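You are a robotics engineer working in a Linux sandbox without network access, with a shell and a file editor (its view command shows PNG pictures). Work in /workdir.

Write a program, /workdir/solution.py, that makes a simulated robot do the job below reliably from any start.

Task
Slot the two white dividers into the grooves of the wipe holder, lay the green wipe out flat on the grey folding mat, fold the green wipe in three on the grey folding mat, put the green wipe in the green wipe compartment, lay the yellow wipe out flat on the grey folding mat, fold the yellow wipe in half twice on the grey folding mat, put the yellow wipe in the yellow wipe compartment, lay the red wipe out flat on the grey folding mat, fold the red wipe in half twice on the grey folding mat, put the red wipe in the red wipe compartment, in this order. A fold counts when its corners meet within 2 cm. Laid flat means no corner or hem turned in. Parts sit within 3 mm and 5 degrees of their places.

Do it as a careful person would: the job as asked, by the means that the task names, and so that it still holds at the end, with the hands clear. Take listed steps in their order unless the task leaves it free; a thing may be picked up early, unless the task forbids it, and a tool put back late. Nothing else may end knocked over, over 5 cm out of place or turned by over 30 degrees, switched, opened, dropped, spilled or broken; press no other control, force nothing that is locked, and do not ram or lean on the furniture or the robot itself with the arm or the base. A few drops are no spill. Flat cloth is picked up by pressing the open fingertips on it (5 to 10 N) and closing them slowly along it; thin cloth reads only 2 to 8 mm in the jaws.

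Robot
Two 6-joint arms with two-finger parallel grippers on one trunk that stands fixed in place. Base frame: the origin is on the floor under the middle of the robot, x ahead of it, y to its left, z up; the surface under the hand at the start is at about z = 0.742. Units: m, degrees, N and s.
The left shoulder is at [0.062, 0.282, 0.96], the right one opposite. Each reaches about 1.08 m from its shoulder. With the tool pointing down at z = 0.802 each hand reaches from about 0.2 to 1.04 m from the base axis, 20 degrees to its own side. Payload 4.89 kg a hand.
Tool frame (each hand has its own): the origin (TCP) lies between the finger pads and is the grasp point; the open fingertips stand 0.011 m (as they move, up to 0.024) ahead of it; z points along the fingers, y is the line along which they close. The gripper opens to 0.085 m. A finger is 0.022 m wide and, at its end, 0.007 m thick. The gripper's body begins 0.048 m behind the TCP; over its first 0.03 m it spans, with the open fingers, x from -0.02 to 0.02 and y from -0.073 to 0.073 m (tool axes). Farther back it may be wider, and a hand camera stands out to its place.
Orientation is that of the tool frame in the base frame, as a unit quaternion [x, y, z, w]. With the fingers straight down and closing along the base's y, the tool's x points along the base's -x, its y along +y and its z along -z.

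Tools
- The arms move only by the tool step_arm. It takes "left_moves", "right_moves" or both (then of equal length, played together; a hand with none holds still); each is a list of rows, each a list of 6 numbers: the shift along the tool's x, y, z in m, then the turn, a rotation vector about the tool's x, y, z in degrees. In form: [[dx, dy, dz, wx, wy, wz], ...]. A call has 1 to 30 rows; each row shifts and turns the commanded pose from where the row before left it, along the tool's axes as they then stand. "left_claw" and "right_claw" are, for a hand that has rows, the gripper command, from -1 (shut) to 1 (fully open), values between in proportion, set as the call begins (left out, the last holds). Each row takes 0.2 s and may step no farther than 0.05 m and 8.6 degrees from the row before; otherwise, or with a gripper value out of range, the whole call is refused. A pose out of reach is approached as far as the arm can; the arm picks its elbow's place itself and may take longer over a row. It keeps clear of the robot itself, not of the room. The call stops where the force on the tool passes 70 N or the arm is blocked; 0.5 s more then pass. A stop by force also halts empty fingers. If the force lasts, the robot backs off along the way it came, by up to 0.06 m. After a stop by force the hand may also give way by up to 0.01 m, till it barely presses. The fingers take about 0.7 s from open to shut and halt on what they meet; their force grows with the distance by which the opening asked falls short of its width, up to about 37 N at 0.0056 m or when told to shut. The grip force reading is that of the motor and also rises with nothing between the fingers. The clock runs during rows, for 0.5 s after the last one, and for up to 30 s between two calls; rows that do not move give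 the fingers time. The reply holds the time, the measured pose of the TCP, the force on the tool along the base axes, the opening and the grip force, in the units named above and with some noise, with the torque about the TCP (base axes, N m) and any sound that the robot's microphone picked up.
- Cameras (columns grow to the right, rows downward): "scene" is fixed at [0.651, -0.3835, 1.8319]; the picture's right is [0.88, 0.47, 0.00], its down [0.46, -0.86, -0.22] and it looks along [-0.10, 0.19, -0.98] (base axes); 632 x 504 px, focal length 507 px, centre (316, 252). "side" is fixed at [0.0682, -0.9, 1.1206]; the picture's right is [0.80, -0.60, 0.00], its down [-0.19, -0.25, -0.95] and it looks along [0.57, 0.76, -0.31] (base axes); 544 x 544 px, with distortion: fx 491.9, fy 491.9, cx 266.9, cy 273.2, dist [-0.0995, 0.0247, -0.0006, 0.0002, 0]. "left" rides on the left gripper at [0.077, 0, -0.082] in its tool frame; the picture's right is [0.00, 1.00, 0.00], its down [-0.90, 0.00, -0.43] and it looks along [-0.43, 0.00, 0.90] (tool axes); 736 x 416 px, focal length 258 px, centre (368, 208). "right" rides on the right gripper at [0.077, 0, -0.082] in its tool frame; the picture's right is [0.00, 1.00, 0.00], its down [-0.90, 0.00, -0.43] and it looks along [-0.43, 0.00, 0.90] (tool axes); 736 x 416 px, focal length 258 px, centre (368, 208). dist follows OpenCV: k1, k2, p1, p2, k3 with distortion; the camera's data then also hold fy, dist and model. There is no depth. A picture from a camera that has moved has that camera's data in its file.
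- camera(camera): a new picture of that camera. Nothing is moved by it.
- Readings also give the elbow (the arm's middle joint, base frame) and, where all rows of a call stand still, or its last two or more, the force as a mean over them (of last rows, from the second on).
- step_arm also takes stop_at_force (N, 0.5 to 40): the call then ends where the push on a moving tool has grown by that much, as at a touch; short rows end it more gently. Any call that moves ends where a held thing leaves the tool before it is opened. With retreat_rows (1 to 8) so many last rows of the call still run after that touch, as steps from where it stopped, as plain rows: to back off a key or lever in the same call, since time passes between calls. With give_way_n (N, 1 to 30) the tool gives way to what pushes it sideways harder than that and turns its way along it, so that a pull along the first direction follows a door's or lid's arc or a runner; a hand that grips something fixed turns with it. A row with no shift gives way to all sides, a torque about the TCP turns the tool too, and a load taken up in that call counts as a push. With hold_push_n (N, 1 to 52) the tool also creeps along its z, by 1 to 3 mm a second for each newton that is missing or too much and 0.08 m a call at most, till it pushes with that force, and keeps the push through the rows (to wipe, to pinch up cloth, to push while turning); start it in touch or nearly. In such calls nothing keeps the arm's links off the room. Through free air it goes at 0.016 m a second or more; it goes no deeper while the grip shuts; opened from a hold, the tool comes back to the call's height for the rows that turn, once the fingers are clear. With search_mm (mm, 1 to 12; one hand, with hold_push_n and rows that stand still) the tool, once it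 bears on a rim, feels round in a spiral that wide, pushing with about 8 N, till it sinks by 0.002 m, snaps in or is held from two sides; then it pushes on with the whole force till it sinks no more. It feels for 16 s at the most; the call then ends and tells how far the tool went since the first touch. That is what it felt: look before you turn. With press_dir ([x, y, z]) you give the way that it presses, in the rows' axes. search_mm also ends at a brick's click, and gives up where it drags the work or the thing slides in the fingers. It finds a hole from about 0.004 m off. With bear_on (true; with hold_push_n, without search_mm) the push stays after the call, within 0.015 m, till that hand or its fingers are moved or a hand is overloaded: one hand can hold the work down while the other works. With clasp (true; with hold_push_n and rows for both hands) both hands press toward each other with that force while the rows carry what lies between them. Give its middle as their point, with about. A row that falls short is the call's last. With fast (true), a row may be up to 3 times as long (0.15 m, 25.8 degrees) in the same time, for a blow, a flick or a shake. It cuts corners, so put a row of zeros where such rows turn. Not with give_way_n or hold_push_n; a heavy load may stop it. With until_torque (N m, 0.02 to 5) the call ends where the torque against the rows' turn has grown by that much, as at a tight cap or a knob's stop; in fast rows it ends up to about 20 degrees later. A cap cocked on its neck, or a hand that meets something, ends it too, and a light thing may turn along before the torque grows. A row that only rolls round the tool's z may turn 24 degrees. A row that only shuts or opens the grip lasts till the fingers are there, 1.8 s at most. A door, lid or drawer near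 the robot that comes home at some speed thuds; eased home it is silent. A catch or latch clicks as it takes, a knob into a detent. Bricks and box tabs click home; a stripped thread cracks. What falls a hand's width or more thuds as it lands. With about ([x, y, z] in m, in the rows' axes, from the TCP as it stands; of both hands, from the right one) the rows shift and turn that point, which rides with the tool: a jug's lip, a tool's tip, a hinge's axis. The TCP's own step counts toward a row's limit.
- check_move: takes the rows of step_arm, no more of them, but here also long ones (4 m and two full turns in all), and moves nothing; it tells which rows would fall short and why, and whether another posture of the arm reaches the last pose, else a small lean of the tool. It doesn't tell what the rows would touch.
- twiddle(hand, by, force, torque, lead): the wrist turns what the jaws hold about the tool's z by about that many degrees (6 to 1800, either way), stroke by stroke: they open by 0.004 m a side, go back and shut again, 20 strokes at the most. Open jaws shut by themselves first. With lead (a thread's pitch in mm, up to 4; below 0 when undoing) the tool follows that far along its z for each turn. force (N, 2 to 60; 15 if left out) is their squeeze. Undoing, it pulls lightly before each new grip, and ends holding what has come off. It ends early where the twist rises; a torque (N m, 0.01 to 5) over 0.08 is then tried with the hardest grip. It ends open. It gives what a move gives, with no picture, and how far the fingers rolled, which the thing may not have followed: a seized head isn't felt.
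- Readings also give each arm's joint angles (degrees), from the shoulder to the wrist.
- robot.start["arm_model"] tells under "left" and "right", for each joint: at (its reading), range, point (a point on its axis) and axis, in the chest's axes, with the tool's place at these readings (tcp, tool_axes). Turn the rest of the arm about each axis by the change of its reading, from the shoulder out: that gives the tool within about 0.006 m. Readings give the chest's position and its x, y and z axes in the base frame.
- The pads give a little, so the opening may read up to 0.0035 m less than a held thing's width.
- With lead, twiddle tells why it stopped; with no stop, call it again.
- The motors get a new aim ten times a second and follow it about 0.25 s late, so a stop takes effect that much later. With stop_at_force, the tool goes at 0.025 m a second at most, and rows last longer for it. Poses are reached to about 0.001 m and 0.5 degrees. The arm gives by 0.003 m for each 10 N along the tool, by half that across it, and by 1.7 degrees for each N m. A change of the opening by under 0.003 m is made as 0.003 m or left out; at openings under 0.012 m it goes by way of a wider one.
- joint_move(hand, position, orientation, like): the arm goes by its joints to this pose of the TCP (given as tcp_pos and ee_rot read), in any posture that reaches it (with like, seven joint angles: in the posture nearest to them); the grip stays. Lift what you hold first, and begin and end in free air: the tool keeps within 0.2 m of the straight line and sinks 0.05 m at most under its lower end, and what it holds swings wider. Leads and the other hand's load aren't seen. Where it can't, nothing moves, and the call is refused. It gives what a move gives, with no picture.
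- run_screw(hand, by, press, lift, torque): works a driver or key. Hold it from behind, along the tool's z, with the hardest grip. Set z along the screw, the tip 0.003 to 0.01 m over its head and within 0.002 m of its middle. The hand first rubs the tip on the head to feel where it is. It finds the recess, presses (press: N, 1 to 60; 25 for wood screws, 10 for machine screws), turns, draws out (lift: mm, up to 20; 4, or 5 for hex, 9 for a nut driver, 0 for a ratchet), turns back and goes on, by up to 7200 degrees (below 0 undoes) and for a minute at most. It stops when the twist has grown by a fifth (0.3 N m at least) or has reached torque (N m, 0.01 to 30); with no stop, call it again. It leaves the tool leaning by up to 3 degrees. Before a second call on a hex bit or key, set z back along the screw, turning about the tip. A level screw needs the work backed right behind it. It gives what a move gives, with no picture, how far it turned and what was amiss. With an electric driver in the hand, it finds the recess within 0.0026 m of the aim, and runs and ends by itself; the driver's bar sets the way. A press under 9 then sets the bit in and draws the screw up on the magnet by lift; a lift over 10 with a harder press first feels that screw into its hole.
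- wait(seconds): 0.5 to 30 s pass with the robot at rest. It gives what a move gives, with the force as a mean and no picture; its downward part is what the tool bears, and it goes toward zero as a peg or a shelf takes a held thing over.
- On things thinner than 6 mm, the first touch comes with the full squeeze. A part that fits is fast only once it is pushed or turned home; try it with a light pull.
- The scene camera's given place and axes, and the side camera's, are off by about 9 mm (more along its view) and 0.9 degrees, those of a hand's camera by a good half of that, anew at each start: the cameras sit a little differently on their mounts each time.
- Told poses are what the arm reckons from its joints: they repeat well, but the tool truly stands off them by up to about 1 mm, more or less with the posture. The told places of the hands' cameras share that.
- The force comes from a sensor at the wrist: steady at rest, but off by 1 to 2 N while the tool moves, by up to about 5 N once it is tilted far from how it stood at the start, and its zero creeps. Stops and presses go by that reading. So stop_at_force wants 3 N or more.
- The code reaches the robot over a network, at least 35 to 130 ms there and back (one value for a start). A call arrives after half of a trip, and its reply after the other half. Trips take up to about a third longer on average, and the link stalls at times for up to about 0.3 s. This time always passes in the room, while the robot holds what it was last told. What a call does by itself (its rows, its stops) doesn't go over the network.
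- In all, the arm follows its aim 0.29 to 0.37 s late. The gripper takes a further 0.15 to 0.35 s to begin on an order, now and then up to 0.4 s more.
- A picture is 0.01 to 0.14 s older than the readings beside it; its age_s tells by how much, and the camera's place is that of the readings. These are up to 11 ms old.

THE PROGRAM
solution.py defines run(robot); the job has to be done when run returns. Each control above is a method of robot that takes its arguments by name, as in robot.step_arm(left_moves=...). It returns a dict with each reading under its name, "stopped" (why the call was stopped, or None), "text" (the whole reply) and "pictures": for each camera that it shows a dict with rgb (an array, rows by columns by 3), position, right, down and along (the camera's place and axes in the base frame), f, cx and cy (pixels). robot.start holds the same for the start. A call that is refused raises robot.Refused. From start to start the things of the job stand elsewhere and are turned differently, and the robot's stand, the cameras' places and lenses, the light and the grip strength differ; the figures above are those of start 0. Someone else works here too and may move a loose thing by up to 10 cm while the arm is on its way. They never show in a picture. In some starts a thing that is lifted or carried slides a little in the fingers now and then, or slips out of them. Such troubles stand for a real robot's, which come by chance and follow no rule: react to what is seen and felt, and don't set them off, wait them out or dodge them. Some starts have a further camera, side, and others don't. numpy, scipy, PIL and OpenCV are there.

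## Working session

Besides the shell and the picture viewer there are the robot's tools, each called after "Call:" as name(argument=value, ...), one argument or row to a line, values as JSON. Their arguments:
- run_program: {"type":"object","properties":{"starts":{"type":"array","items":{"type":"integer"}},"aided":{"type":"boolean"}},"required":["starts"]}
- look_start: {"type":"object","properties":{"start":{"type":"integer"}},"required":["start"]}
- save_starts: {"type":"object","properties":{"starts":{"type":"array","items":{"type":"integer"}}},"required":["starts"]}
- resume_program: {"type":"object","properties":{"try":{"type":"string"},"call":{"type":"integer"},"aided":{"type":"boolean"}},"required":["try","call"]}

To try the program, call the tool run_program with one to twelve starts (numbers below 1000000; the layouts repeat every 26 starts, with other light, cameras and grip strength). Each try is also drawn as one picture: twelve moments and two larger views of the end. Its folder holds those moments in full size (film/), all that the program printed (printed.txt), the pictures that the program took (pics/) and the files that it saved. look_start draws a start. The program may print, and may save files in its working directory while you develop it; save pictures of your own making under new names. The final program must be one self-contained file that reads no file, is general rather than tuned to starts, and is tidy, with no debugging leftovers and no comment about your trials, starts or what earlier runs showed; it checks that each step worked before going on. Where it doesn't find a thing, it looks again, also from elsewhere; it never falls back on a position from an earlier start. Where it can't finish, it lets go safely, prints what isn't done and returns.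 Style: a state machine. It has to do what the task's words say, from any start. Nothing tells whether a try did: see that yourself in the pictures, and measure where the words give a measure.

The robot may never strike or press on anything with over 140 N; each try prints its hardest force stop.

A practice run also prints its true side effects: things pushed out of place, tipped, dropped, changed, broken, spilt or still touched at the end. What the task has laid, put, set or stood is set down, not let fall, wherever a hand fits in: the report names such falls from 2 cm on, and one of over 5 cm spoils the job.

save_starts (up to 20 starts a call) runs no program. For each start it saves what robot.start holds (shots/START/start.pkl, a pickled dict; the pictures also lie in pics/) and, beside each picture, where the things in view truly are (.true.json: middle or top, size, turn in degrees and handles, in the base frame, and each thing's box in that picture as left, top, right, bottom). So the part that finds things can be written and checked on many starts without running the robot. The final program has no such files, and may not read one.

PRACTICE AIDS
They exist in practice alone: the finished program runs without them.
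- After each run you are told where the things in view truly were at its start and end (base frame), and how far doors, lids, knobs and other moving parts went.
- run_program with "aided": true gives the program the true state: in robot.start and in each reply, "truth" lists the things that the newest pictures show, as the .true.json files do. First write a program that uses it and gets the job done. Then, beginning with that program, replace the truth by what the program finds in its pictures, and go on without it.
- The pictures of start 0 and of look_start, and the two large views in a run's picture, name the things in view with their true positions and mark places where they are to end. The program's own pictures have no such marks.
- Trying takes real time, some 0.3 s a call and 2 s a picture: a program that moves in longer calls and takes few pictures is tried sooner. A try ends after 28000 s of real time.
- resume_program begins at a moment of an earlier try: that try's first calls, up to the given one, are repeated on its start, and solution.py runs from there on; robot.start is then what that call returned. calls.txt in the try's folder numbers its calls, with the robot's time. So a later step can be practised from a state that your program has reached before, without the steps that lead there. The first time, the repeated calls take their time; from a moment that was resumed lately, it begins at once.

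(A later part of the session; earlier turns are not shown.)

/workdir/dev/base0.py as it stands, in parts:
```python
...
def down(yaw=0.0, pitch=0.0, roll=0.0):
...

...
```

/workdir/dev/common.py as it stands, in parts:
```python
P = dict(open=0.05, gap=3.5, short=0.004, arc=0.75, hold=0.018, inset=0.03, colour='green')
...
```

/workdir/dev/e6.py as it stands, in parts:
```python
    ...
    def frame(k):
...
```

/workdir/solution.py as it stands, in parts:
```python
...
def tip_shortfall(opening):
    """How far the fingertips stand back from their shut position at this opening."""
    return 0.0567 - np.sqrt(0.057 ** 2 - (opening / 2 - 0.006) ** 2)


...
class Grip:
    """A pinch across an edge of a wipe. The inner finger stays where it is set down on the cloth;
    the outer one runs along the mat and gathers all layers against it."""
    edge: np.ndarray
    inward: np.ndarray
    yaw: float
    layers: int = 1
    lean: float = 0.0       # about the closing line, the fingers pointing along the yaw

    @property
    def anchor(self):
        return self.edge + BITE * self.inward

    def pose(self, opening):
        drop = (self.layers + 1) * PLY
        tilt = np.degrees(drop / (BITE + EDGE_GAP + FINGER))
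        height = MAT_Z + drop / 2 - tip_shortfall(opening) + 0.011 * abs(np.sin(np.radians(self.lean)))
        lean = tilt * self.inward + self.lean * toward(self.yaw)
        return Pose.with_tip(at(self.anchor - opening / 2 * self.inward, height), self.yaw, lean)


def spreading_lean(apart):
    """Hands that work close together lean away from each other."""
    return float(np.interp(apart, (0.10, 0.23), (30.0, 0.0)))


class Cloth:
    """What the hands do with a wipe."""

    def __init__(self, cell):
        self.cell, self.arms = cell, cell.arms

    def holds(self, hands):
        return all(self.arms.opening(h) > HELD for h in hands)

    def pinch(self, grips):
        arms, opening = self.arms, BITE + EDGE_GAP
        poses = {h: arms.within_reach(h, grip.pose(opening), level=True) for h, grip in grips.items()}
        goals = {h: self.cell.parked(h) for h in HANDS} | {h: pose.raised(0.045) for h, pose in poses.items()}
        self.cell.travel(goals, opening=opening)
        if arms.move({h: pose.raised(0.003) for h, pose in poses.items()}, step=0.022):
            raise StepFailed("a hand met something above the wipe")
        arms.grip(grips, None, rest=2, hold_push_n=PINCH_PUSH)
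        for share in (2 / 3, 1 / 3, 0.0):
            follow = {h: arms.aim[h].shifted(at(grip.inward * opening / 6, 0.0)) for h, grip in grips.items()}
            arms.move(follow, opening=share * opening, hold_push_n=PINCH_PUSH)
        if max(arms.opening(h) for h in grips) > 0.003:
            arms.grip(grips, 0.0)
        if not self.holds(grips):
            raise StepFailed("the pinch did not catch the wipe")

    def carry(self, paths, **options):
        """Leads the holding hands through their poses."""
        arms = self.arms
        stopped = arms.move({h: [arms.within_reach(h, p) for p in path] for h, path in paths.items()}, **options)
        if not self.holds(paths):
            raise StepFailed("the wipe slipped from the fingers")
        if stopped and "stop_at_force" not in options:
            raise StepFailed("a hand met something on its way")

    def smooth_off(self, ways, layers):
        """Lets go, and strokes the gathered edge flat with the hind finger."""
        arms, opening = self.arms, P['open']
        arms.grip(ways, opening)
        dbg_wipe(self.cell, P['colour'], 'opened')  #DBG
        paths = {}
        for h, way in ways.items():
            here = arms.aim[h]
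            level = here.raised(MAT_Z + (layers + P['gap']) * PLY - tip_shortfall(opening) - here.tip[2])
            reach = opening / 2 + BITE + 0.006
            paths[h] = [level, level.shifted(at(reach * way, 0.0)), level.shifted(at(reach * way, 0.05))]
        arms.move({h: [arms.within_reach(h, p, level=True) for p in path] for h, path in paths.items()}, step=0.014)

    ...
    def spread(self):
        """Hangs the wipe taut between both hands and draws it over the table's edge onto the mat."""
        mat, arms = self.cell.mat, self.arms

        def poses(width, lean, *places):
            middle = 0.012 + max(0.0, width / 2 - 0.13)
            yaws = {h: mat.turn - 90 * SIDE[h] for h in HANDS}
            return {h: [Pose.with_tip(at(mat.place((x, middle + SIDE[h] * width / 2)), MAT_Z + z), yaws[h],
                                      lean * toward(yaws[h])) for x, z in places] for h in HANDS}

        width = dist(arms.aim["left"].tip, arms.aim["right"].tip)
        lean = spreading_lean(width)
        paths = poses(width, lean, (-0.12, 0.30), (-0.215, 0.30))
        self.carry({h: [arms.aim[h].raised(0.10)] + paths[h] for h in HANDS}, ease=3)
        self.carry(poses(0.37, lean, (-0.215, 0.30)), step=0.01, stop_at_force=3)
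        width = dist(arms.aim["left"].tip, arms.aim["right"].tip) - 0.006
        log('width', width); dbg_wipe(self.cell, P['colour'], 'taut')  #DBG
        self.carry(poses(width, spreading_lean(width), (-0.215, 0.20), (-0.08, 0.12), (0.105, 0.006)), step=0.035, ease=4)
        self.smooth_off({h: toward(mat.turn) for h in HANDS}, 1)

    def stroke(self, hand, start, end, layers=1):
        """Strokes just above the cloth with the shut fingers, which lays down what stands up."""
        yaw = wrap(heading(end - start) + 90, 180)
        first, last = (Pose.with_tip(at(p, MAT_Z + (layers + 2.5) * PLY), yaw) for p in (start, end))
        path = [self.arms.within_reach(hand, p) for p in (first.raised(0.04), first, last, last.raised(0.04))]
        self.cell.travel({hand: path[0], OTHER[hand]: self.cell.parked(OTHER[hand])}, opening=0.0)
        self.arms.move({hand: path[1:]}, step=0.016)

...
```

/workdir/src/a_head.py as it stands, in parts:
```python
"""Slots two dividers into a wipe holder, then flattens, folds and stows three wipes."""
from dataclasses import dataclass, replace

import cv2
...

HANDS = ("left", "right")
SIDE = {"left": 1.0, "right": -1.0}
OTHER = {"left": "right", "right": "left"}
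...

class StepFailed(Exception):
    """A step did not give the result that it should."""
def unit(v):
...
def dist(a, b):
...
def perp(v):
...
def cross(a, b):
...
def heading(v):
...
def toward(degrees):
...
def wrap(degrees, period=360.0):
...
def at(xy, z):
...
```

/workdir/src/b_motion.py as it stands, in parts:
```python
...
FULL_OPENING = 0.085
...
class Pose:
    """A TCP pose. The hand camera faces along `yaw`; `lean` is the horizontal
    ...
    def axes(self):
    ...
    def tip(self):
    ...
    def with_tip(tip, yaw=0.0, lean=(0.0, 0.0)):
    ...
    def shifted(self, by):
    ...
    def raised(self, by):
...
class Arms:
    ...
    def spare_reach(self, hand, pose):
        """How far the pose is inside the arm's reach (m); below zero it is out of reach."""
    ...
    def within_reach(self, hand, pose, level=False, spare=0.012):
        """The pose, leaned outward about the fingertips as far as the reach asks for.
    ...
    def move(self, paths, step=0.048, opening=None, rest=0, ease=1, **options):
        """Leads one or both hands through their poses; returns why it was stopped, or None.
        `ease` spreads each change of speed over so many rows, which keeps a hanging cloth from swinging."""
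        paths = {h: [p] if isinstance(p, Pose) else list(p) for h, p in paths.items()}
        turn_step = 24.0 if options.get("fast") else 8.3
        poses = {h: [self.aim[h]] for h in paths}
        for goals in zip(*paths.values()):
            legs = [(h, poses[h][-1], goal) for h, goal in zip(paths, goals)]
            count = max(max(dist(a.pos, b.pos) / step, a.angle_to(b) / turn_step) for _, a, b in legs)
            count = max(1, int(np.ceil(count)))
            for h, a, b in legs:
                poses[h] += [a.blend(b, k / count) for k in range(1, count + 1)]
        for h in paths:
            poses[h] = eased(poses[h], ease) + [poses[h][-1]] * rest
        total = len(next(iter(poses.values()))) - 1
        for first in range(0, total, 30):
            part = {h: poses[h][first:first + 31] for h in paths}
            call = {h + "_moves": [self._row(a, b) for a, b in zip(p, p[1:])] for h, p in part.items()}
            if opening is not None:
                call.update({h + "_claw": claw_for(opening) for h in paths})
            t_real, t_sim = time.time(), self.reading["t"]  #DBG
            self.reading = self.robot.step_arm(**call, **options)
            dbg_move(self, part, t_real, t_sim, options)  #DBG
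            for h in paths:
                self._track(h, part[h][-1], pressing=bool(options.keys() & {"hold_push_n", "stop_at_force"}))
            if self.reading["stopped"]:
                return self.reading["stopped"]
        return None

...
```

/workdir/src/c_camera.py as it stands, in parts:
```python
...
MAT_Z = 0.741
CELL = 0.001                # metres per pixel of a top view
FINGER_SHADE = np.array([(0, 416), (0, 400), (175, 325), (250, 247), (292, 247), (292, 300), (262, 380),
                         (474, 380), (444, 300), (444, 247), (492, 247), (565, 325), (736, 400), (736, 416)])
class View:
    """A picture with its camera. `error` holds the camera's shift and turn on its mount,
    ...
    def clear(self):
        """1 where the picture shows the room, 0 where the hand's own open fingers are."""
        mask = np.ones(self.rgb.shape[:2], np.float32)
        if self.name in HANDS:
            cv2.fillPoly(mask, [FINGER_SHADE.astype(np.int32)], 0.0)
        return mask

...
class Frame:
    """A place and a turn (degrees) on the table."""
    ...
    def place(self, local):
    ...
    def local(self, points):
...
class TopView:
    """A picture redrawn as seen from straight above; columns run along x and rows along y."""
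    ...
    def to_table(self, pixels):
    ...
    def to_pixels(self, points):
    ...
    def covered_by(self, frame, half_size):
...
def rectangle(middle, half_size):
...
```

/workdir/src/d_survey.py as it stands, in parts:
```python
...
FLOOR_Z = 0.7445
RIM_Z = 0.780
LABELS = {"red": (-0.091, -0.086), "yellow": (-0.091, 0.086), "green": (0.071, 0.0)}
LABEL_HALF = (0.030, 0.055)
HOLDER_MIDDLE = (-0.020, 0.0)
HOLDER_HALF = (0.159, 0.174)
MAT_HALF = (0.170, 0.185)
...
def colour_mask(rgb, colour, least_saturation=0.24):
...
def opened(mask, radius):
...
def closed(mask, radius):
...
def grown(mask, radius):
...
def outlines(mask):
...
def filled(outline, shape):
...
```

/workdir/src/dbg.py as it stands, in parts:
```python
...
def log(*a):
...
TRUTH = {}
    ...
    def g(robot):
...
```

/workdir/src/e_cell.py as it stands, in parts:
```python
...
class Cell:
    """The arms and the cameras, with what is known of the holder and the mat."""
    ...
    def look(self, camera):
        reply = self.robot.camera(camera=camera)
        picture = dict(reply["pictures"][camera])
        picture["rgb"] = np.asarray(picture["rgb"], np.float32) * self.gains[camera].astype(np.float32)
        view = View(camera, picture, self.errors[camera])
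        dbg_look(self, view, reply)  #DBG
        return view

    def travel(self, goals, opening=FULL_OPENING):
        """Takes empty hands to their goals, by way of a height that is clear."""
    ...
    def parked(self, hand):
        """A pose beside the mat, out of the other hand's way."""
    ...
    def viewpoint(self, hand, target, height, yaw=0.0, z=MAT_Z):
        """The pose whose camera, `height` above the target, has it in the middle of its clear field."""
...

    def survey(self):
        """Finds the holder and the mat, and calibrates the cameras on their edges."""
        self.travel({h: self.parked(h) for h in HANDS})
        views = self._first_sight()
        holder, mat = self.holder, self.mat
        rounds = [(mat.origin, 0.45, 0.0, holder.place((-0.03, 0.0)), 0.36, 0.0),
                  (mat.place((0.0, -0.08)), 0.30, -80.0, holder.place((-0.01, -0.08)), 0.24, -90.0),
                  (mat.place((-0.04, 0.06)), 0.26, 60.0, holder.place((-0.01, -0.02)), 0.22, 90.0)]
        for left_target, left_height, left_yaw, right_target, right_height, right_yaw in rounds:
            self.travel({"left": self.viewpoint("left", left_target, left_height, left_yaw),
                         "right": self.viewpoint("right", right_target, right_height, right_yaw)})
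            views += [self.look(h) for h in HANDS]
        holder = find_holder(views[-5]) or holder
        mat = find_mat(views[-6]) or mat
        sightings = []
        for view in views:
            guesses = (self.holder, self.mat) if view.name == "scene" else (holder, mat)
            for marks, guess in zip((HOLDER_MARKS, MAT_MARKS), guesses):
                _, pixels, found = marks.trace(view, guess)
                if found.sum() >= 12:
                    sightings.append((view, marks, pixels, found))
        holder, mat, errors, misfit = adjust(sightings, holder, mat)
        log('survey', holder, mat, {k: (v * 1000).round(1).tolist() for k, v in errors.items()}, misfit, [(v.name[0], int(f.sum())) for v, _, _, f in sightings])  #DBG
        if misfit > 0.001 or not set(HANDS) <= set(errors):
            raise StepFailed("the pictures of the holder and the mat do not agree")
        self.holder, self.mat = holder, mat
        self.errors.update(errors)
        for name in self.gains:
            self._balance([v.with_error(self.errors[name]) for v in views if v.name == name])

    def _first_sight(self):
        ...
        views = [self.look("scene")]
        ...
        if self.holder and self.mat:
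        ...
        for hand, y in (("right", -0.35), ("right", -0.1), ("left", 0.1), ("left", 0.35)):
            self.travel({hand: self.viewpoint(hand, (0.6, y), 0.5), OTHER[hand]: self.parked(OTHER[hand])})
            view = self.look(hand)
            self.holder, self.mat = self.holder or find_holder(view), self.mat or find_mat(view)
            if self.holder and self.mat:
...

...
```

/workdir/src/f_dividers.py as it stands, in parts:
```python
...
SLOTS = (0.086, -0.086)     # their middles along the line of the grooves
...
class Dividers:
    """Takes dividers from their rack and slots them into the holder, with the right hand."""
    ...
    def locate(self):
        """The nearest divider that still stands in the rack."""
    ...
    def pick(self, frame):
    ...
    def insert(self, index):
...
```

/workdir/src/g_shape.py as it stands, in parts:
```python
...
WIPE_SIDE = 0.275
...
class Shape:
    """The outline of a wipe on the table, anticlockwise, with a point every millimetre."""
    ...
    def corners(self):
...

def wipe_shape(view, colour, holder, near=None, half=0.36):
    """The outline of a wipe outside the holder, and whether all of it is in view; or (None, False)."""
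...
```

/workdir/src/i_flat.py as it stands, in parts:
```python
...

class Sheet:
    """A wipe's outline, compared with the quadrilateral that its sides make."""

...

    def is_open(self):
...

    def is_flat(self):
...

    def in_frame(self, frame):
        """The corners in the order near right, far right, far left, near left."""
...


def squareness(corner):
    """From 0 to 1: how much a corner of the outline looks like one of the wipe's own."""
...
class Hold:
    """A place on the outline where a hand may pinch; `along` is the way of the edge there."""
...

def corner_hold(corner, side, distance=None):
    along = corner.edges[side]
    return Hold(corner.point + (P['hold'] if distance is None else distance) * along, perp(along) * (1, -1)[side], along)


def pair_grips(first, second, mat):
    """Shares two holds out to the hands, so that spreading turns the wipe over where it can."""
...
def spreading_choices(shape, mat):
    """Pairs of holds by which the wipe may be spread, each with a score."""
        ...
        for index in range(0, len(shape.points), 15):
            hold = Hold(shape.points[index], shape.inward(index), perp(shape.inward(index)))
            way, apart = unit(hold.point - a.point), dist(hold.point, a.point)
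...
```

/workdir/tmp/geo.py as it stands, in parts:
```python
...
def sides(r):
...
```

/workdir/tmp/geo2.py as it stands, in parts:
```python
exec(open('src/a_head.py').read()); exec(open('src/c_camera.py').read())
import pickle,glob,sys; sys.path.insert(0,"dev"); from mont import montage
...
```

```bash
cd /workdir && mkdir -p old && cp -r src old/src_v1 && cat > src/h_cloth.py <<'EOF'

# ---------------------------------------------------------------- handling cloth

PLY = 0.001                 # thickness of one layer
FINGER = 0.007              # thickness of a fingertip
BITE = 0.034                # how much cloth a pinch gathers
PINCH_OPENING = 0.039
PINCH_PUSH = 7.0
HELD = 0.0005               # the jaws read more than this with cloth between them
RELEASE_LEAN = 45.0         # a flap let go from fingers that lean so far falls forward and unrolls


def tip_shortfall(opening):
    """How far the fingertips stand back from their shut position at this opening."""
    return 0.0567 - np.sqrt(0.057 ** 2 - (opening / 2 - 0.006) ** 2)


def spreading_lean(apart):
    """Hands that work close together lean away from each other."""
    return float(np.interp(apart, (0.10, 0.23), (30.0, 0.0)))


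@dataclass(frozen=True)
class Grip:
    """A pinch across an edge of a wipe. The inner finger stays where it is set down on the cloth;
    the outer one runs along the ground and gathers all layers against it."""
    edge: np.ndarray
    inward: np.ndarray
    yaw: float
    layers: int = 1
    lean: float = 0.0       # about the closing line, the fingers pointing along the yaw
    ground: float = MAT_Z

    def pose(self, opening):
        """The hand tilts more as it shuts, so that the outer finger stays down."""
        gap = max(opening, 0.006)
        slope = max((self.layers + 1) * PLY / (PINCH_OPENING + FINGER), P['drop'] * self.layers * PLY / (gap + FINGER))
        height = self.ground + slope * (gap / 2 + FINGER) + 0.011 * abs(np.sin(np.radians(self.lean)))
        lean = np.degrees(np.arcsin(slope)) * self.inward + self.lean * toward(self.yaw)
        pose = Pose.with_tip(at(self.edge + (BITE - gap / 2) * self.inward, height), self.yaw, lean)
        return pose.shifted(tip_shortfall(opening) * pose.axes[:, 2])


class Cloth:
    """What the hands do with a wipe."""

    def __init__(self, cell):
        self.cell, self.arms = cell, cell.arms

    def fitted(self, hand, grip):
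        """The grip, leaned as far as the arm's reach asks for; None if it is out of reach."""
        out = np.sign((grip.edge - self.arms.shoulder[hand][:2]) @ toward(grip.yaw))
        for extra in range(0, 31, 3):
            leaned = replace(grip, lean=grip.lean + out * extra)
            pose = leaned.pose(PINCH_OPENING)
            if min(self.arms.spare_reach(hand, p) for p in (pose, pose.raised(0.045))) > 0.01:
                return leaned
            if out * grip.lean < 0:
                break
        return None

    def holds(self, hands):
        return all(self.arms.opening(h) > HELD for h in hands)

    def pinch(self, grips, colour, shape):
        """Takes hold of the wipe, after a last look whether it still lies as `shape` has it."""
        arms = self.arms
        grips = {h: self.fitted(h, grip) or grip for h, grip in grips.items()}
        poses = {h: grip.pose(PINCH_OPENING) for h, grip in grips.items()}
        goals = {h: self.cell.parked(h) for h in HANDS} | {h: pose.raised(0.045) for h, pose in poses.items()}
        self.cell.travel(goals, opening=PINCH_OPENING)
        if has_moved(self.cell.look(next(iter(grips))), colour, shape):
            raise StepFailed("the wipe has been moved")
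        if arms.move({h: pose.raised(0.003) for h, pose in poses.items()}, step=0.022):
            raise StepFailed("a hand met something above the wipe")
        arms.grip(grips, None, rest=2, hold_push_n=PINCH_PUSH)
        thick = max(grip.layers for grip in grips.values()) > 2
        for opening in (0.031, 0.023, 0.016, 0.012, 0.0) if thick else (0.026, 0.013, 0.0):
            lift = {h: arms.aim[h].pos[2] - poses[h].pos[2] for h in grips}
            poses = {h: grip.pose(opening) for h, grip in grips.items()}
            arms.move({h: poses[h].raised(lift[h]) for h in grips}, opening=opening, rest=int(thick), hold_push_n=PINCH_PUSH)
        if max(arms.opening(h) for h in grips) > 0.003:
            arms.grip(grips, 0.0)
        log('PINCH', [(h[0], g.layers, round(g.lean), arms.opening(h)) for h, g in grips.items()])  #DBG
        if not self.holds(grips):
            raise StepFailed("the pinch did not catch the wipe")

    def carry(self, paths, **options):
        """Leads the holding hands through their poses."""
        arms = self.arms
        stopped = arms.move({h: [arms.within_reach(h, p) for p in path] for h, path in paths.items()}, **options)
        if not self.holds(paths):
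            raise StepFailed("the wipe slipped from the fingers")
        if stopped and "stop_at_force" not in options:
            raise StepFailed("a hand met something on its way")

    def smooth_off(self, ways, layers):
        """Lets go, and strokes the gathered edge flat with the hind finger."""
        arms, opening = self.arms, 0.05
        arms.grip(ways, opening)
        paths = {}
        for h, way in ways.items():
            here = arms.aim[h]
            level = here.raised(MAT_Z + (layers + 3.5) * PLY - tip_shortfall(opening) - here.tip[2])
            reach = opening / 2 + BITE + 0.006
            paths[h] = [level, level.shifted(at(reach * way, 0.0)), level.shifted(at(reach * way, 0.05))]
        arms.move({h: [arms.within_reach(h, p, level=True) for p in path] for h, path in paths.items()}, step=0.014)

    def draw_out(self, hand):
        """Hangs the wipe from one hand and lays it out aslant across the mat."""
        mat, here = self.cell.mat, self.arms.aim[hand]
        start, end = mat.place((-0.15, -0.10)), mat.place((0.11, 0.15))
        way = unit(end - start)
        yaw = heading(way) - 90
        self.carry({hand: [Pose.with_tip(at(here.tip, MAT_Z + 0.32), here.yaw),
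                           Pose.with_tip(at(start, MAT_Z + 0.39), yaw)]}, ease=4)
        self.carry({hand: [Pose.with_tip(at(start, MAT_Z + 0.33), yaw),
                           Pose.with_tip(at(end, MAT_Z + 0.010), yaw)]}, step=0.04, ease=4)
        self.smooth_off({hand: way}, 4)

    def spread(self):
        """Hangs the wipe taut between both hands and draws it over the table's edge onto the mat."""
        mat, arms = self.cell.mat, self.arms

        def poses(width, lean, *places):
            middle = 0.012 + max(0.0, width / 2 - 0.13)
            yaws = {h: mat.turn - 90 * SIDE[h] for h in HANDS}
            return {h: [Pose.with_tip(at(mat.place((x, middle + SIDE[h] * width / 2)), MAT_Z + z), yaws[h],
                                      lean * toward(yaws[h])) for x, z in places] for h in HANDS}

        width = dist(arms.aim["left"].tip, arms.aim["right"].tip)
        lean = spreading_lean(width)
        paths = poses(width, lean, (-0.12, 0.30), (-0.215, 0.30))
        self.carry({h: [arms.aim[h].raised(0.10)] + paths[h] for h in HANDS}, ease=3)
        self.carry(poses(0.37, lean, (-0.215, 0.30)), step=0.01, stop_at_force=3)
        width = dist(arms.aim["left"].tip, arms.aim["right"].tip) - 0.006
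        log('width', round(width, 3))  #DBG
        self.carry(poses(width, spreading_lean(width), (-0.215, 0.20), (-0.08, 0.12), (0.105, 0.006)), step=0.035, ease=4)
        self.smooth_off({h: toward(mat.turn) for h in HANDS}, 1)

    def stroke(self, hand, start, end):
        """Strokes just above the cloth with the shut fingers, which lays down what stands up."""
        yaw = wrap(heading(end - start) + 90, 180)
        first, last = (Pose.with_tip(at(p, MAT_Z + 3.5 * PLY), yaw) for p in (start, end))
        path = [self.arms.within_reach(hand, p) for p in (first.raised(0.04), first, last, last.raised(0.04))]
        self.cell.travel({hand: path[0], OTHER[hand]: self.cell.parked(OTHER[hand])}, opening=0.0)
        self.arms.move({hand: path[1:]}, step=0.016)

    def flap_path(self, grip, target, lean):
        """The arc on which a pinched edge is turned over till it would lie flat on the target."""
        way = unit(target - grip.edge)
        start, end = grip.edge + BITE * grip.inward, target - BITE * way
        rise, low = 0.375 * dist(start, end), MAT_Z + (2 * grip.layers + 7) * PLY
        return [Pose.with_tip(at((start + end) / 2 - np.cos(a) * (end - start) / 2, low + rise * np.sin(a)), grip.yaw,
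                              grip.lean * toward(grip.yaw) - lean * min(1.0, a / 2.4) * way)
                for a in np.linspace(0.0, np.pi, 9)[1:]]

    def release_lean(self, grips, targets):
        """The largest lean at the end of a flap's arc that the arms reach."""
        for lean in np.arange(RELEASE_LEAN, 0.0, -3.0):
            if all(self.arms.spare_reach(h, self.flap_path(grip, targets[h], lean)[-1]) > 0.04 for h, grip in grips.items()):
                return lean
        return 0.0

    def turn_over(self, grips, targets):
        """Folds the pinched edge over onto the targets, and lets go there."""
        arms, lean, opening = self.arms, self.release_lean(grips, targets), 0.021
        log('lean', lean)  #DBG
        self.carry({h: self.flap_path(grip, targets[h], lean) for h, grip in grips.items()}, step=0.025)
        arms.move({h: arms.aim[h].raised(opening / 2 * np.sin(np.radians(lean))) for h in grips}, opening=opening, rest=1)
        ways = {h: unit(targets[h] - grip.edge) for h, grip in grips.items()}
        arms.move({h: [arms.aim[h].shifted(at(ahead * ways[h], up)) for ahead, up in ((0.025, 0.012), (0.035, 0.06))]
                   for h in grips}, step=0.015)

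    def lay_in(self, grips, targets, length):
        """Carries a folded wipe of this length over the holder's rim and draws it flat onto the floor,
        till the pinched edge would lie on the targets. Lets go there."""
        arms, hanging = self.arms, length - BITE
        lifts, arcs, ways = {}, {}, {}
        for h, grip in grips.items():
            ways[h], here = -grip.inward, arms.aim[h].tip[:2]
            foot = targets[h] - length * ways[h]
            lifts[h] = [Pose.with_tip(at(place, z), grip.yaw) for place, z in
                        ((here + 0.03 * ways[h], MAT_Z + 0.08), (here + 0.06 * ways[h], RIM_Z + hanging + 0.035),
                         (foot, RIM_Z + hanging + 0.035))]
            arcs[h] = [Pose.with_tip(at(foot + hanging * np.sin(a) * ways[h], FLOOR_Z + 0.007 + hanging * np.cos(a)), grip.yaw)
                       for a in np.linspace(0.0, np.pi / 2, 6)]
        self.carry(lifts, step=0.03, ease=3)
        self.carry(arcs, step=0.02)
        arms.move({h: arms.aim[h].shifted(at(0.010 * ways[h], 0.0)) for h in grips}, opening=0.034, rest=1)
        arms.move({h: arms.within_reach(h, arms.aim[h].raised(0.08)) for h in grips}, step=0.02)

    def let_go(self):
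        """Frees the hands after a mishap. A wipe that hangs from a hand is laid on the mat first."""
        arms = self.arms
        holding = [h for h in HANDS if HELD < arms.opening(h) < 0.02 and arms.aim[h].tip[2] > MAT_Z + 0.03]
        for hand in HANDS:
            if hand not in holding[:1] and arms.opening(hand) < 0.03:
                arms.grip([hand], PINCH_OPENING)
        if holding:
            hand, other = holding[0], OTHER[holding[0]]
            arms.move({other: arms.within_reach(other, arms.aim[other].shifted((0.0, 0.06 * SIDE[other], 0.06)))})
            self.cell.travel({other: self.cell.parked(other)})
            self.draw_out(hand)
EOF
python3 - <<'EOF'
s=open('/workdir/src/g_shape.py').read()
i=s.index('def wipe_shape(')
s=s[:i]+'''def wipe_mask(top, colour):
    smooth = cv2.GaussianBlur(top.rgb, (0, 0), 0.001 / top.cell)
    return colour_mask(smooth, colour, {"green": 0.2, "yellow": 0.36, "red": 0.3}[colour]) & top.seen


def wipe_shape(view, colour, holder, near, half=0.36, z=MAT_Z):
    """The outline of a wipe, and whether all of it is in view; or (None, False)."""
    top = TopView(view, near, half, z, cell=CELL if half < 0.4 else 2 * CELL)
    speck = 0.0021 / top.cell
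    mask = opened(closed(opened(wipe_mask(top, colour), speck), 2 * speck), speck)
    label = top.covered_by(Frame(holder.place(LABELS[colour]), holder.turn), np.add(LABEL_HALF, 0.012))
    for outline in outlines(mask)[:3]:
        if (filled(outline, mask.shape) & ~label).sum() * top.cell ** 2 > 0.003:
            border = grown(~np.pad(top.seen, 1), 3)[1:-1, 1:-1]
            cut = border[outline[:, 1].astype(int), outline[:, 0].astype(int)].mean()
            return Shape(top.to_table(outline)), cut < 0.01
    return None, False


def has_moved(view, colour, shape):
    """Whether a close picture shows bare ground where the wipe was."""
    top = TopView(view, shape.middle, 0.25, cell=0.003)
    inside = ~grown(~filled(top.to_pixels(shape.points), top.seen.shape), 5) & ~grown(~top.seen, 6)
    inside &= np.linalg.norm(top.grid[..., :2] - view.position[:2], axis=-1) < 0.16
    bare = inside & ~wipe_mask(top, colour)
    log('moved?', int(inside.sum()), int(bare.sum()))  #DBG
    return bare.sum() > max(60, 0.15 * inside.sum())
'''
open('/workdir/src/g_shape.py','w').write(s)
EOF
python3 - <<'EOF'
import pickle,glob,cv2,numpy as np
d=pickle.load(open(sorted(glob.glob('/workdir/runs/013_start0/look*.pkl'))[0],'rb'))
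a=cv2.imread(sorted(glob.glob('/workdir/runs/019_start0/pics/*right*'))[0]) if glob.glob('/workdir/runs/019_start0/pics/*right*') else None
print(sorted(glob.glob('/workdir/runs/019_start0/pics/*'))[:12])
EOF
```

```text
['/workdir/runs/019_start0/pics/128_left.json', '/workdir/runs/019_start0/pics/128_left.png', '/workdir/runs/019_start0/pics/130_left.json', '/workdir/runs/019_start0/pics/130_left.png', '/workdir/runs/019_start0/pics/141_right.json', '/workdir/runs/019_start0/pics/141_right.png', '/workdir/runs/019_start0/pics/144_right.json', '/workdir/runs/019_start0/pics/144_right.png', '/workdir/runs/019_start0/pics/146_right.json', '/workdir/runs/019_start0/pics/146_right.png', '/workdir/runs/019_start0/pics/148_right.json', '/workdir/runs/019_start0/pics/148_right.png']
```

```bash
cd /workdir && python3 - <<'EOF'
s=open('src/c_camera.py').read()
s=s.replace('''        """1 where the picture shows the room, 0 where the hand's own open fingers are."""
        mask = np.ones(self.rgb.shape[:2], np.float32)
        if self.name in HANDS:
            cv2.fillPoly(mask, [FINGER_SHADE.astype(np.int32)], 0.0)
''','''        """1 where the picture shows the room, 0 where the hand's own fingers are."""
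        mask = np.ones(self.rgb.shape[:2], np.float32)
        if self.name in HANDS:
            cv2.fillPoly(mask, [FINGER_SHADE.astype(np.int32)], 0.0)
            if self.picture.get("opening", FULL_OPENING) < 0.08:
                mask[228:, 250:492] = 0.0
''')
open('src/c_camera.py','w').write(s)
s=open('src/e_cell.py').read()
s=s.replace('''        view = View(camera, picture, self.errors[camera])
''','''        if camera in HANDS:
            picture["opening"] = self.arms.opening(camera)
        view = View(camera, picture, self.errors[camera])
''')
s=s.replace('''    def survey(self):''','''    def look_at(self, hand, target, height, yaw=0.0):
        """A picture from above the target, with the other hand out of the way."""
        self.travel({hand: self.viewpoint(hand, target, height, yaw), OTHER[hand]: self.parked(OTHER[hand])})
        return self.look(hand)

    def survey(self):''')
s=s.replace('''            self.travel({hand: self.viewpoint(hand, (0.6, y), 0.5), OTHER[hand]: self.parked(OTHER[hand])})
            view = self.look(hand)
''','''            view = self.look_at(hand, (0.6, y), 0.5)
''')
open('src/e_cell.py','w').write(s)
s=open('src/d_survey.py').read()
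s=s.replace('''LABEL_HALF = (0.030, 0.055)
''','''LABEL_HALF = (0.030, 0.055)
COMPARTMENT_HALF = {"red": (0.084, 0.084), "yellow": (0.084, 0.084), "green": (0.064, 0.170)}
''')
open('src/d_survey.py','w').write(s)
s=open('src/a_head.py').read()
s=s.replace("from dataclasses import dataclass, replace\n","from collections import Counter\nfrom dataclasses import dataclass, replace\nfrom enum import Enum, auto\n")
open('src/a_head.py','w').write(s)

s=open('src/i_flat.py').read()
s=s.replace('''    def in_frame(self, frame):''','''    def size_in(self, frame):
        """The lengths of the right and the left side, and those of the near and the far side."""
        near_right, far_right, far_left, near_left = self.in_frame(frame)
        return np.array([(dist(near_right, far_right), dist(near_left, far_left)),
                         (dist(near_right, near_left), dist(far_right, far_left))])

    def in_frame(self, frame):''')
s=s.replace('''def corner_hold(corner, side, distance=None):
    along = corner.edges[side]
    return Hold(corner.point + (P['hold'] if distance is None else distance) * along,''','''def edge_hold(shape, index):
    return Hold(shape.points[index], shape.inward(index), perp(shape.inward(index)))


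def corner_hold(corner, side, distance=None):
    along = corner.edges[side]
    return Hold(corner.point + (P['hold'] if distance is None else distance) * along,''')
s=s.replace("hold = Hold(shape.points[index], shape.inward(index), perp(shape.inward(index)))","hold = edge_hold(shape, index)")
s+='''

def hanging_choices(shape):
    """Holds by which one hand may take up the wipe: score, hold and the layers to reckon with."""
    for corner in shape.corners():
        if corner.angle > 60 and corner.blunt < 0.012:
            for side, length in enumerate(corner.lengths):
                yield (0.4 + squareness(corner)) * np.interp(length, (0.0, 0.1), (0.7, 1.0)), corner_hold(corner, side, 0.03), 2
    for index in range(0, len(shape.points), 20):
        hold = edge_hold(shape, index)
        outlying = dist(hold.point, shape.middle) / WIPE_SIDE
        if shape.depth(hold.point + BITE * hold.inward) > 0.008:
            yield 0.4 * outlying, hold, 2
        for depth in (0.04, 0.07):
            middle = hold.point + depth * hold.inward
            if shape.depth(middle) > 0.025:
                for way in (hold.inward, hold.along):
                    yield 0.1 * outlying / (1 + 20 * depth), Hold(middle - BITE / 2 * way, way, perp(way)), 0


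class Flattener:
    """Lays a crumpled wipe out on the mat, by hanging it from one hand or spreading it between two."""

    def __init__(self, cell, cloth, colour):
        self.cell, self.cloth, self.colour = cell, cloth, colour
        self.chance = np.random.default_rng(0)
        self.missed = []        # where pinches failed since the wipe was last lifted
        self.areas = []         # of the outlines from which it was spread

    def is_stuck(self, shape):
        """Spreading does not open a wipe whose layers come up together."""
        return len(self.areas) >= 3 and max(*self.areas[-2:], shape.area) < 1.1 * self.areas[-3]

    def placed(self, hand, grip):
        """The grip, set on the ground under it; None where the hand does not fit or reach."""
        holder, middle = self.cell.holder, grip.edge + 0.4 * BITE * grip.inward
        across = Frame(middle, heading(grip.inward))
        hand_corners = holder.local(across.place(rectangle((0.0, 0.0), (0.052, 0.024))))
        if self.cell.mat.local(across.place(rectangle((0.0, 0.0), (0.027, 0.011))))[:, 0].min() < -MAT_HALF[0] - 0.018:
            return None
        if (np.abs(hand_corners - KEEP_OUT_MIDDLE) - KEEP_OUT_HALF).max(axis=1).min() > 0.0:
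            return self.cloth.fitted(hand, grip)
        for colour, half in COMPARTMENT_HALF.items():
            if np.all(np.abs(hand_corners - LABELS[colour]) < half):
                return self.cloth.fitted(hand, replace(grip, ground=FLOOR_Z))
        return None

    def best(self, choices):
        """The best choice of grips that the hands can make; chance keeps it from going round in circles."""
        def worth(choice):
            score, grips = choice
            misses = sum(dist(grip.edge, place) < 0.025 for grip in grips.values() for place in self.missed)
            return score * self.chance.uniform(0.85, 1.15) * 0.4 ** misses

        for score, grips in sorted(choices, key=worth, reverse=True):
            grips = {h: self.placed(h, grip) for h, grip in grips.items()}
            if all(grips.values()):
                log('CHOICE', round(score, 2), [(h[0], self.cell.mat.local(g.edge).round(3), round(g.yaw), g.layers) for h, g in grips.items()])  #DBG
                return grips
        return None

    def take(self, grips, shape):
        self.missed += [grip.edge for grip in grips.values()]
        self.cloth.pinch(grips, self.colour, shape)
        self.missed = []

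    def spreading_grips(self, shape):
        choices = []
        for score, first, second in spreading_choices(shape, self.cell.mat):
            if dist(first.point, second.point) > 0.11:
                grips = pair_grips(first, second, self.cell.mat)
                line = grips["left"].edge - grips["right"].edge
                turned_over = sum(np.sign(cross(grip.inward, line)) for grip in grips.values())
                choices.append((score * (0.8 + 0.1 * turned_over), grips))
        return self.best(choices)

    def spread(self, shape, grips):
        self.take(grips, shape)
        self.areas.append(shape.area)
        self.cloth.spread()

    def draw_out(self, shape):
        choices, top_layer_only = [], self.is_stuck(shape)
        for score, hold, layers in hanging_choices(shape):
            for hand in HANDS:
                azimuth = heading(hold.point - self.cell.arms.shoulder[hand][:2])
                grip = Grip(hold.point, hold.inward, azimuth + wrap(heading(hold.along) - azimuth, 180), layers)
                weight = 1.0 if SIDE[hand] * (self.cell.mat.local(hold.point)[1] + 0.1) > 0 else 0.3
                choices.append((score * weight * (0.01 if top_layer_only and layers else 1.0), {hand: grip}))
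        grips = self.best(choices)
        if grips is None:
            raise StepFailed("no hand can get at the wipe")
        self.take(grips, shape)
        self.areas = []
        self.cloth.draw_out(*grips)

    def stroke_corners(self, sheet):
        for corner, missing in zip(sheet.corners, sheet.missing):
            if missing > 0.007:
                way = unit(corner - sheet.middle)
                hand = "left" if self.cell.mat.local(corner)[1] > 0 else "right"
                self.cloth.stroke(hand, corner - (2 * missing + 0.035) * way, corner + 0.008 * way)
'''
s=s.replace("class Sheet:","KEEP_OUT_MIDDLE, KEEP_OUT_HALF = (0.035, 0.0), (0.215, 0.176)       # the holder with the dividers' rack\n\n\nclass Sheet:")
open('src/i_flat.py','w').write(s)
EOF
cat > src/j_fold.py <<'EOF'


# ---------------------------------------------------------------- folding and putting away

# A wipe's size along the mat's x and y, as shares of its side: flat, folded once and folded twice.
IN_THREE = ((1.0, 1.0), (2 / 3, 1.0), (1 / 3, 1.0))
IN_HALF_TWICE = ((1.0, 1.0), (1 / 2, 1.0), (1 / 2, 1 / 2))
FOLDS = {"green": IN_THREE, "yellow": IN_HALF_TWICE, "red": IN_HALF_TWICE}


class Folder:
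    """Folds a wipe that lies flat on the mat and puts it in its compartment."""

    def __init__(self, cell, cloth, colour):
        self.cell, self.cloth, self.colour = cell, cloth, colour
        self.side = WIPE_SIDE
        self.hems_far = True        # whether the first fold has laid the hems on the far side

    def has_size(self, sheet, folds, frame):
        """Whether the outline is that of the wipe after so many true folds."""
        excess = sheet.size_in(frame) - self.side * np.array(FOLDS[self.colour][folds])[:, None]
        log('SIZE', folds, (1000 * excess).round().tolist(), 'miss', (1000 * sheet.missing).round(), 'dent', (1000 * sheet.dents).round())  #DBG
        return -0.02 < excess.min() and excess.max() < 0.025 and sheet.missing.max() < 0.025 and sheet.dents.max() < 0.015

    def edge_grips(self, left, right, inward, layers, inset):
        """Grips for both hands on the edge between two corners."""
        along = unit(right - left)
        inward = perp(along) * np.sign(perp(along) @ inward)
        lean = spreading_lean(dist(left, right) - 2 * inset)
        grips = {"left": Grip(left + inset * along, inward, wrap(heading(along)), layers, lean),
                 "right": Grip(right - inset * along, inward, wrap(heading(-along)), layers, lean)}
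        return {h: self.cloth.fitted(h, grip) or grip for h, grip in grips.items()}

    def plan_across(self, sheet, from_near, share, beyond):
        """Grips and targets that bring the near or the far hem over this share of the wipe."""
        near_right, far_right, far_left, near_left = sheet.in_frame(self.cell.mat)
        hem, opposite = np.array([near_left, near_right]), np.array([far_left, far_right])
        if not from_near:
            hem, opposite = opposite, hem
        way = unit((opposite - hem).sum(axis=0))
        left, right = hem + share * (opposite - hem) + beyond * way
        grips = self.edge_grips(*hem, way, 1, P['inset'])
        half = dist(grips["left"].edge, grips["right"].edge) / 2 * unit(left - right)
        return grips, {h: (left + right) / 2 + SIDE[h] * half for h in HANDS}

    def plan_sideways(self, sheet):
        """The left hand's grip and target that bring the right end of a halved wipe onto the left end."""
        near_right, far_right, far_left, near_left = sheet.in_frame(self.cell.mat)
        right, left = unit(far_right - near_right), unit(far_left - near_left)
        if self.hems_far:
            edge, target = far_right - P['second'] * right, far_left - (P['second'] + P['aside']) * left
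        else:
            edge, target = near_right + P['second'] * right, near_left + (P['second'] + P['aside']) * left
        grip = Grip(edge, perp(right), heading(right), 2)
        return {"left": self.cloth.fitted("left", grip) or grip}, {"left": target + P['beyond2'] * perp(left)}

    def fold(self, sheet, folds):
        """Makes the fold that comes after so many folds."""
        if folds == 0:
            self.side = sheet.sides.mean()
        if FOLDS[self.colour] is IN_THREE:
            plan = self.plan_across(sheet, False, 2 / 3, P['beyond1'] - 0.004) if folds == 0 else self.plan_across(sheet, True, 1.0, P['beyond1'] - 0.002)
        elif folds == 0:
            plans = [self.plan_across(sheet, from_near, 1.0, P['beyond1']) for from_near in (True, False)]
            self.hems_far = self.cloth.release_lean(*plans[0]) >= self.cloth.release_lean(*plans[1]) - 3
            plan = plans[0 if self.hems_far else 1]
        else:
            plan = self.plan_sideways(sheet)
        self.cloth.pinch(plan[0], self.colour, sheet.shape)
        dbg_fold(self.cell, self.colour, 'pinched')  #DBG
        self.require_layers(plan[0])
        self.cloth.turn_over(*plan)

    def require_layers(self, grips):
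        for hand, grip in grips.items():
            if self.cell.arms.opening(hand) < (grip.layers - 1) * 1.8 * PLY:
                raise StepFailed("the pinch did not catch all layers")

    def stow(self, sheet):
        """Takes the wipe by a folded edge, which holds all layers together, and lays it in its compartment."""
        near_right, far_right, far_left, near_left = sheet.in_frame(self.cell.mat)
        if FOLDS[self.colour] is IN_THREE:
            grips = self.edge_grips(far_left, far_right, near_left - far_left, 3, 0.028)
            length = sheet.size_in(self.cell.mat)[0].mean()
        else:
            along = unit(far_right - near_right)
            edge = (near_right + far_right) / 2 + (P['spine'] if self.hems_far else -P['spine']) * along
            grips = {"right": Grip(edge, perp(along), heading(along), 4)}
            length = sheet.size_in(self.cell.mat)[1].mean()
        lying = Frame(sheet.middle, heading(far_right + far_left - near_right - near_left))
        stowed = self.compartment()
        self.cloth.pinch(grips, self.colour, sheet.shape)
        dbg_fold(self.cell, self.colour, 'pinched')  #DBG
        self.require_layers(grips)
        turn = wrap(stowed.turn - lying.turn)
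        self.cloth.lay_in({h: replace(g, inward=toward(heading(g.inward) + turn), yaw=g.yaw + turn) for h, g in grips.items()},
                          {h: stowed.place(lying.local(g.edge)) for h, g in grips.items()}, length)

    def compartment(self):
        return Frame(self.cell.holder.place(LABELS[self.colour]), self.cell.holder.turn)

    def is_stowed(self):
        """Whether the wipe lies folded within the walls of its compartment."""
        place = self.compartment()
        view = self.cell.look_at("right", place.origin, 0.30)
        dbg_fold(self.cell, self.colour, 'STOWED')  #DBG
        shape, whole = wipe_shape(view, self.colour, self.cell.holder, place.origin, 0.25, FLOOR_Z + 0.005)
        if not whole:
            return False
        beyond = (np.abs(place.local(shape.points)) - COMPARTMENT_HALF[self.colour]).max()
        log('BEYOND', round(1000 * beyond), (1000 * place.local(shape.middle)).round())  #DBG
        return self.has_size(Sheet(shape), 2, place) and beyond < 0.008
EOF
cat > src/k_job.py <<'EOF'


# ---------------------------------------------------------------- the job

class State(Enum):
    SURVEY = auto()
    CHECK_SLOT = auto()
    TAKE_DIVIDER = auto()
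    SLOT_DIVIDER = auto()
    INSPECT_WIPE = auto()
    DRAW_OUT = auto()
    SPREAD = auto()
    STROKE = auto()
    FOLD = auto()
    STOW = auto()
    CHECK_STOWED = auto()
    DONE = auto()
    GIVE_UP = auto()


# How often a state may be entered for one divider or wipe, and where to go on when it fails.
LIMITS = {State.SURVEY: (3, State.SURVEY),
          State.CHECK_SLOT: (10, State.CHECK_SLOT),
          State.TAKE_DIVIDER: (6, State.CHECK_SLOT),
          State.SLOT_DIVIDER: (6, State.CHECK_SLOT),
          State.INSPECT_WIPE: (P['looks'], State.INSPECT_WIPE),
          State.DRAW_OUT: (15, State.INSPECT_WIPE),
          State.SPREAD: (25, State.INSPECT_WIPE),
          State.STROKE: (12, State.INSPECT_WIPE),
          State.FOLD: (14, State.INSPECT_WIPE),
          State.STOW: (8, State.INSPECT_WIPE),
          State.CHECK_STOWED: (8, State.CHECK_STOWED)}


class Job:
    """The state machine. Each state's method does one step and returns the next state."""

    def __init__(self, robot):
        self.cell = Cell(robot)
        self.cloth, self.dividers = Cloth(self.cell), Dividers(self.cell)
        self.slots, self.colours = list(range(len(SLOTS))), list(FOLDS)
        self.visits = Counter()
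        self.previous = None
        self.flattener = self.folder = self.sheet = self.grips = None
        self.folds = 0

    def run(self, state=State.SURVEY):
        while state in LIMITS:
            limit, on_failure = LIMITS[state]
            self.visits[state] += 1
            if self.visits[state] > limit:
                break
            log('STATE', state.name, self.colours[:1], round(self.cell.arms.reading['t']))  #DBG
            try:
                following = getattr(self, state.name.lower())()
            except (StepFailed, self.cell.robot.Refused) as failure:
                print(f"{state.name.lower().replace('_', ' ')}: {failure}")
                log('FAILED', failure)  #DBG
                self.free_hands()
                following = on_failure
            self.previous, state = state, following
        self.finish()

    def free_hands(self):
        try:
            if self.slots:
                self.dividers.let_go()
            else:
                self.cloth.let_go()
        except (StepFailed, self.cell.robot.Refused) as failure:
            print(f"letting go: {failure}")

    def finish(self):
        self.free_hands()
        try:
            self.cell.travel({h: self.cell.parked(h) for h in HANDS})
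        except (StepFailed, self.cell.robot.Refused) as failure:
            print(f"parking: {failure}")
        left_over = [f"divider {k + 1}" for k in self.slots] + [f"the {colour} wipe" for colour in self.colours]
        print("Not done: " + ", ".join(left_over) if left_over else "Done.")
        log('END', left_over, round(self.cell.arms.reading['t']))  #DBG

    def next_thing(self):
        self.visits.clear()
        if self.slots:
            return State.TAKE_DIVIDER
        if not self.colours:
            return State.DONE
        self.flattener = Flattener(self.cell, self.cloth, self.colours[0])
        self.folder = Folder(self.cell, self.cloth, self.colours[0])
        self.folds = 0
        return State.INSPECT_WIPE

    def survey(self):
        self.cell.survey()
        return self.next_thing()

    def take_divider(self):
        self.dividers.pick(self.dividers.locate())
        return State.SLOT_DIVIDER

    def slot_divider(self):
        self.dividers.insert(self.slots[0])
        return State.CHECK_SLOT

    def check_slot(self):
        if not self.dividers.is_seated(self.slots[0]):
            return State.TAKE_DIVIDER
        self.slots.pop(0)
        return self.next_thing()

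    def find_wipe(self):
        """The wipe's outline: over the mat first, then all over the table, and from close by."""
        cell, colour = self.cell, self.colours[0]
        for hand, place in (("left", (0.0, 0.0)), ("left", (0.1, 0.3)), ("right", (0.05, -0.35)), ("left", (0.3, 0.0))):
            view = cell.look_at(hand, cell.mat.place(place), 0.45)
            shape, whole = wipe_shape(view, colour, cell.holder, cell.mat.origin)
            if whole and dist(shape.middle, cell.mat.origin) < 0.15:
                return shape
            shape, _ = wipe_shape(view, colour, cell.holder, cell.mat.place((0.15, 0.0)), 0.6)
            if shape:
                hand = "left" if cell.mat.local(shape.middle)[1] > -0.1 else "right"
                view = cell.look_at(hand, shape.middle, 0.36, heading(shape.middle - cell.arms.shoulder[hand][:2]))
                shape, _ = wipe_shape(view, colour, cell.holder, shape.middle, 0.3)
                if shape:
                    return shape
        raise StepFailed(f"the {colour} wipe was not found")

    def inspect_wipe(self):
        mat, shape = self.cell.mat, self.find_wipe()
        dbg_fold(self.cell, self.colours[0], f'look{self.folds}')  #DBG
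        sheet = self.sheet = Sheet(shape)
        on_mat = np.all(np.abs(mat.local(shape.points)) < np.add(MAT_HALF, 0.004))
        while self.folds and not self.folder.has_size(sheet, self.folds, mat):
            self.folds = self.folds - 1 if self.previous is State.FOLD else 0
        if self.folds:
            return State.FOLD if self.folds == 1 else State.STOW
        log('SHEET', (1000 * sheet.sides).round(), 'miss', (1000 * sheet.missing).round(), 'dent', (1000 * sheet.dents).round(), round(1000 * sheet.skew), on_mat)  #DBG
        if sheet.is_flat() and on_mat and sheet.is_square_to(mat):
            return State.FOLD
        if sheet.is_open() and on_mat and 0.010 <= sheet.missing.max() < 0.035 and self.previous is not State.STROKE:
            return State.STROKE
        if dist(shape.middle, mat.origin) > 0.2 or self.flattener.is_stuck(shape):
            return State.DRAW_OUT
        self.grips = self.flattener.spreading_grips(shape)
        return State.SPREAD if self.grips else State.DRAW_OUT

    def draw_out(self):
        self.flattener.draw_out(self.sheet.shape)
        return State.INSPECT_WIPE

    def spread(self):
        self.flattener.spread(self.sheet.shape, self.grips)
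        return State.INSPECT_WIPE

    def stroke(self):
        self.flattener.stroke_corners(self.sheet)
        return State.INSPECT_WIPE

    def fold(self):
        self.folds += 1
        self.folder.fold(self.sheet, self.folds - 1)
        return State.INSPECT_WIPE

    def stow(self):
        self.folder.stow(self.sheet)
        return State.CHECK_STOWED

    def check_stowed(self):
        if not self.folder.is_stowed() and P['redo']:
            self.folds = 0
            return State.INSPECT_WIPE
        self.colours.pop(0)
        return self.next_thing()


def run(robot):
    Job(robot).run()
EOF
python3 - <<'EOF'
s=open('/workdir/src/i_flat.py').read()
s=s.replace('''    def size_in(self, frame):''','''    def is_square_to(self, frame):
        return abs(wrap(heading(self.corners[1] - self.corners[0]) - frame.turn, 90)) < 12

    def size_in(self, frame):''')
open('/workdir/src/i_flat.py','w').write(s)
s=open('/workdir/src/dbg.py').read()
s+='''P = dict(drop=1.15, hold=0.018, inset=0.025, second=0.06, aside=0.002, beyond1=0.002, beyond2=0.008, spine=0.012, looks=60, redo=True)
def start_number():
    try: return int(os.getcwd().split('start')[-1])
    except ValueError: return 0
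def dbg_fold(cell, colour, tag):
    t = TRUTH.get(colour + ' wipe')
    if not t: return
    c = 1000 * (np.array(t['own_corners']) - at(cell.mat.origin, 0.741))
    d = c[:, None] - c[None]; d2 = np.linalg.norm(d[..., :2], axis=-1); d3 = np.linalg.norm(d, axis=-1)
    near = (d2 < 45)
    log('TRUE', tag, colour[0], t['lies_open'], ' '.join('%.0f,%.0f,%.0f' % tuple(p) for p in c), 'max2d %.0f 3d %.0f' % (d2[near].max(), d3[near].max()) if near.sum() > 4 else '')
'''
open('/workdir/src/dbg.py','w').write(s)
EOF
ls runs/00[0-9]_start*/look*right.pkl | awk -F/ '{print $2}' | sort | uniq -c | sort -k2 | tr '\n' ' '; grep -l trace_divider runs/*/log.txt
```

```text
      3 006_start0       3 006_start1       3 006_start12       3 006_start14       3 006_start19       3 006_start2      11 006_start3       3 006_start4       3 006_start5       3 006_start6       3 006_start7      12 006_start8      13 007_start0      12 007_start1      13 007_start14      13 007_start2      13 007_start8      10 007_start9 runs/006_start3/log.txt
runs/006_start8/log.txt
runs/007_start0/log.txt
runs/007_start1/log.txt
runs/007_start14/log.txt
runs/007_start2/log.txt
runs/007_start8/log.txt
runs/007_start9/log.txt
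```

```bash
cd /workdir && grep -nE "look|trace_divider|seated" runs/007_start0/log.txt | cut -c1-150 | sed -n 8,24p; python3 - <<'EOF'
import pickle,cv2,numpy as np,glob
ims=[]
for f in ('runs/007_start0/look010_right.pkl','runs/007_start0/look011_right.pkl','runs/007_start1/look009_right.pkl','runs/007_start0/look012_right.pkl'):
    d=pickle.load(open(f,'rb')); ims.append(d['pic']['rgb'][:,218:518,::-1])
cv2.imwrite('tmp/v.png',np.hstack(ims))
EOF
```

```text
14:[   23] look 8 right
17:[   27] look 9 right
18:[   27] trace_divider Frame(origin=array([ 0.75  , -0.3657]), turn=np.float64(89.98650757472035)) [ True  True] 0.1638740487678196
25:[   37] look 10 right
27:[   42] look 11 right
33:[   57] look 12 right
34:[   57] trace_divider Frame(origin=array([ 0.572 , -0.2872]), turn=np.float64(89.855934273464)) [ True  True] 0.1657521054743452
35:[   57] seated Frame(origin=array([ 0.572 , -0.2888]), turn=np.float64(89.855934273464)) Frame(origin=array([ 0.5721, -0.2872]), turn=np.float64(90
37:[   59] look 13 right
40:[   63] look 14 right
41:[   63] trace_divider Frame(origin=array([ 0.7944, -0.3657]), turn=np.float64(89.99211306012853)) [ True  True] 0.1638668227433601
48:[   73] look 15 right
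50:[   79] look 16 right
56:[   92] look 17 right
57:[   92] trace_divider Frame(origin=array([ 0.5723, -0.4592]), turn=np.float64(90.07560435568122)) [ True  True] 0.1664240247455774
58:[   92] seated Frame(origin=array([ 0.5723, -0.4614]), turn=np.float64(90.07560435568122)) Frame(origin=array([ 0.5721, -0.4592]), turn=np.float64(
61:[   98] look 18 left
```

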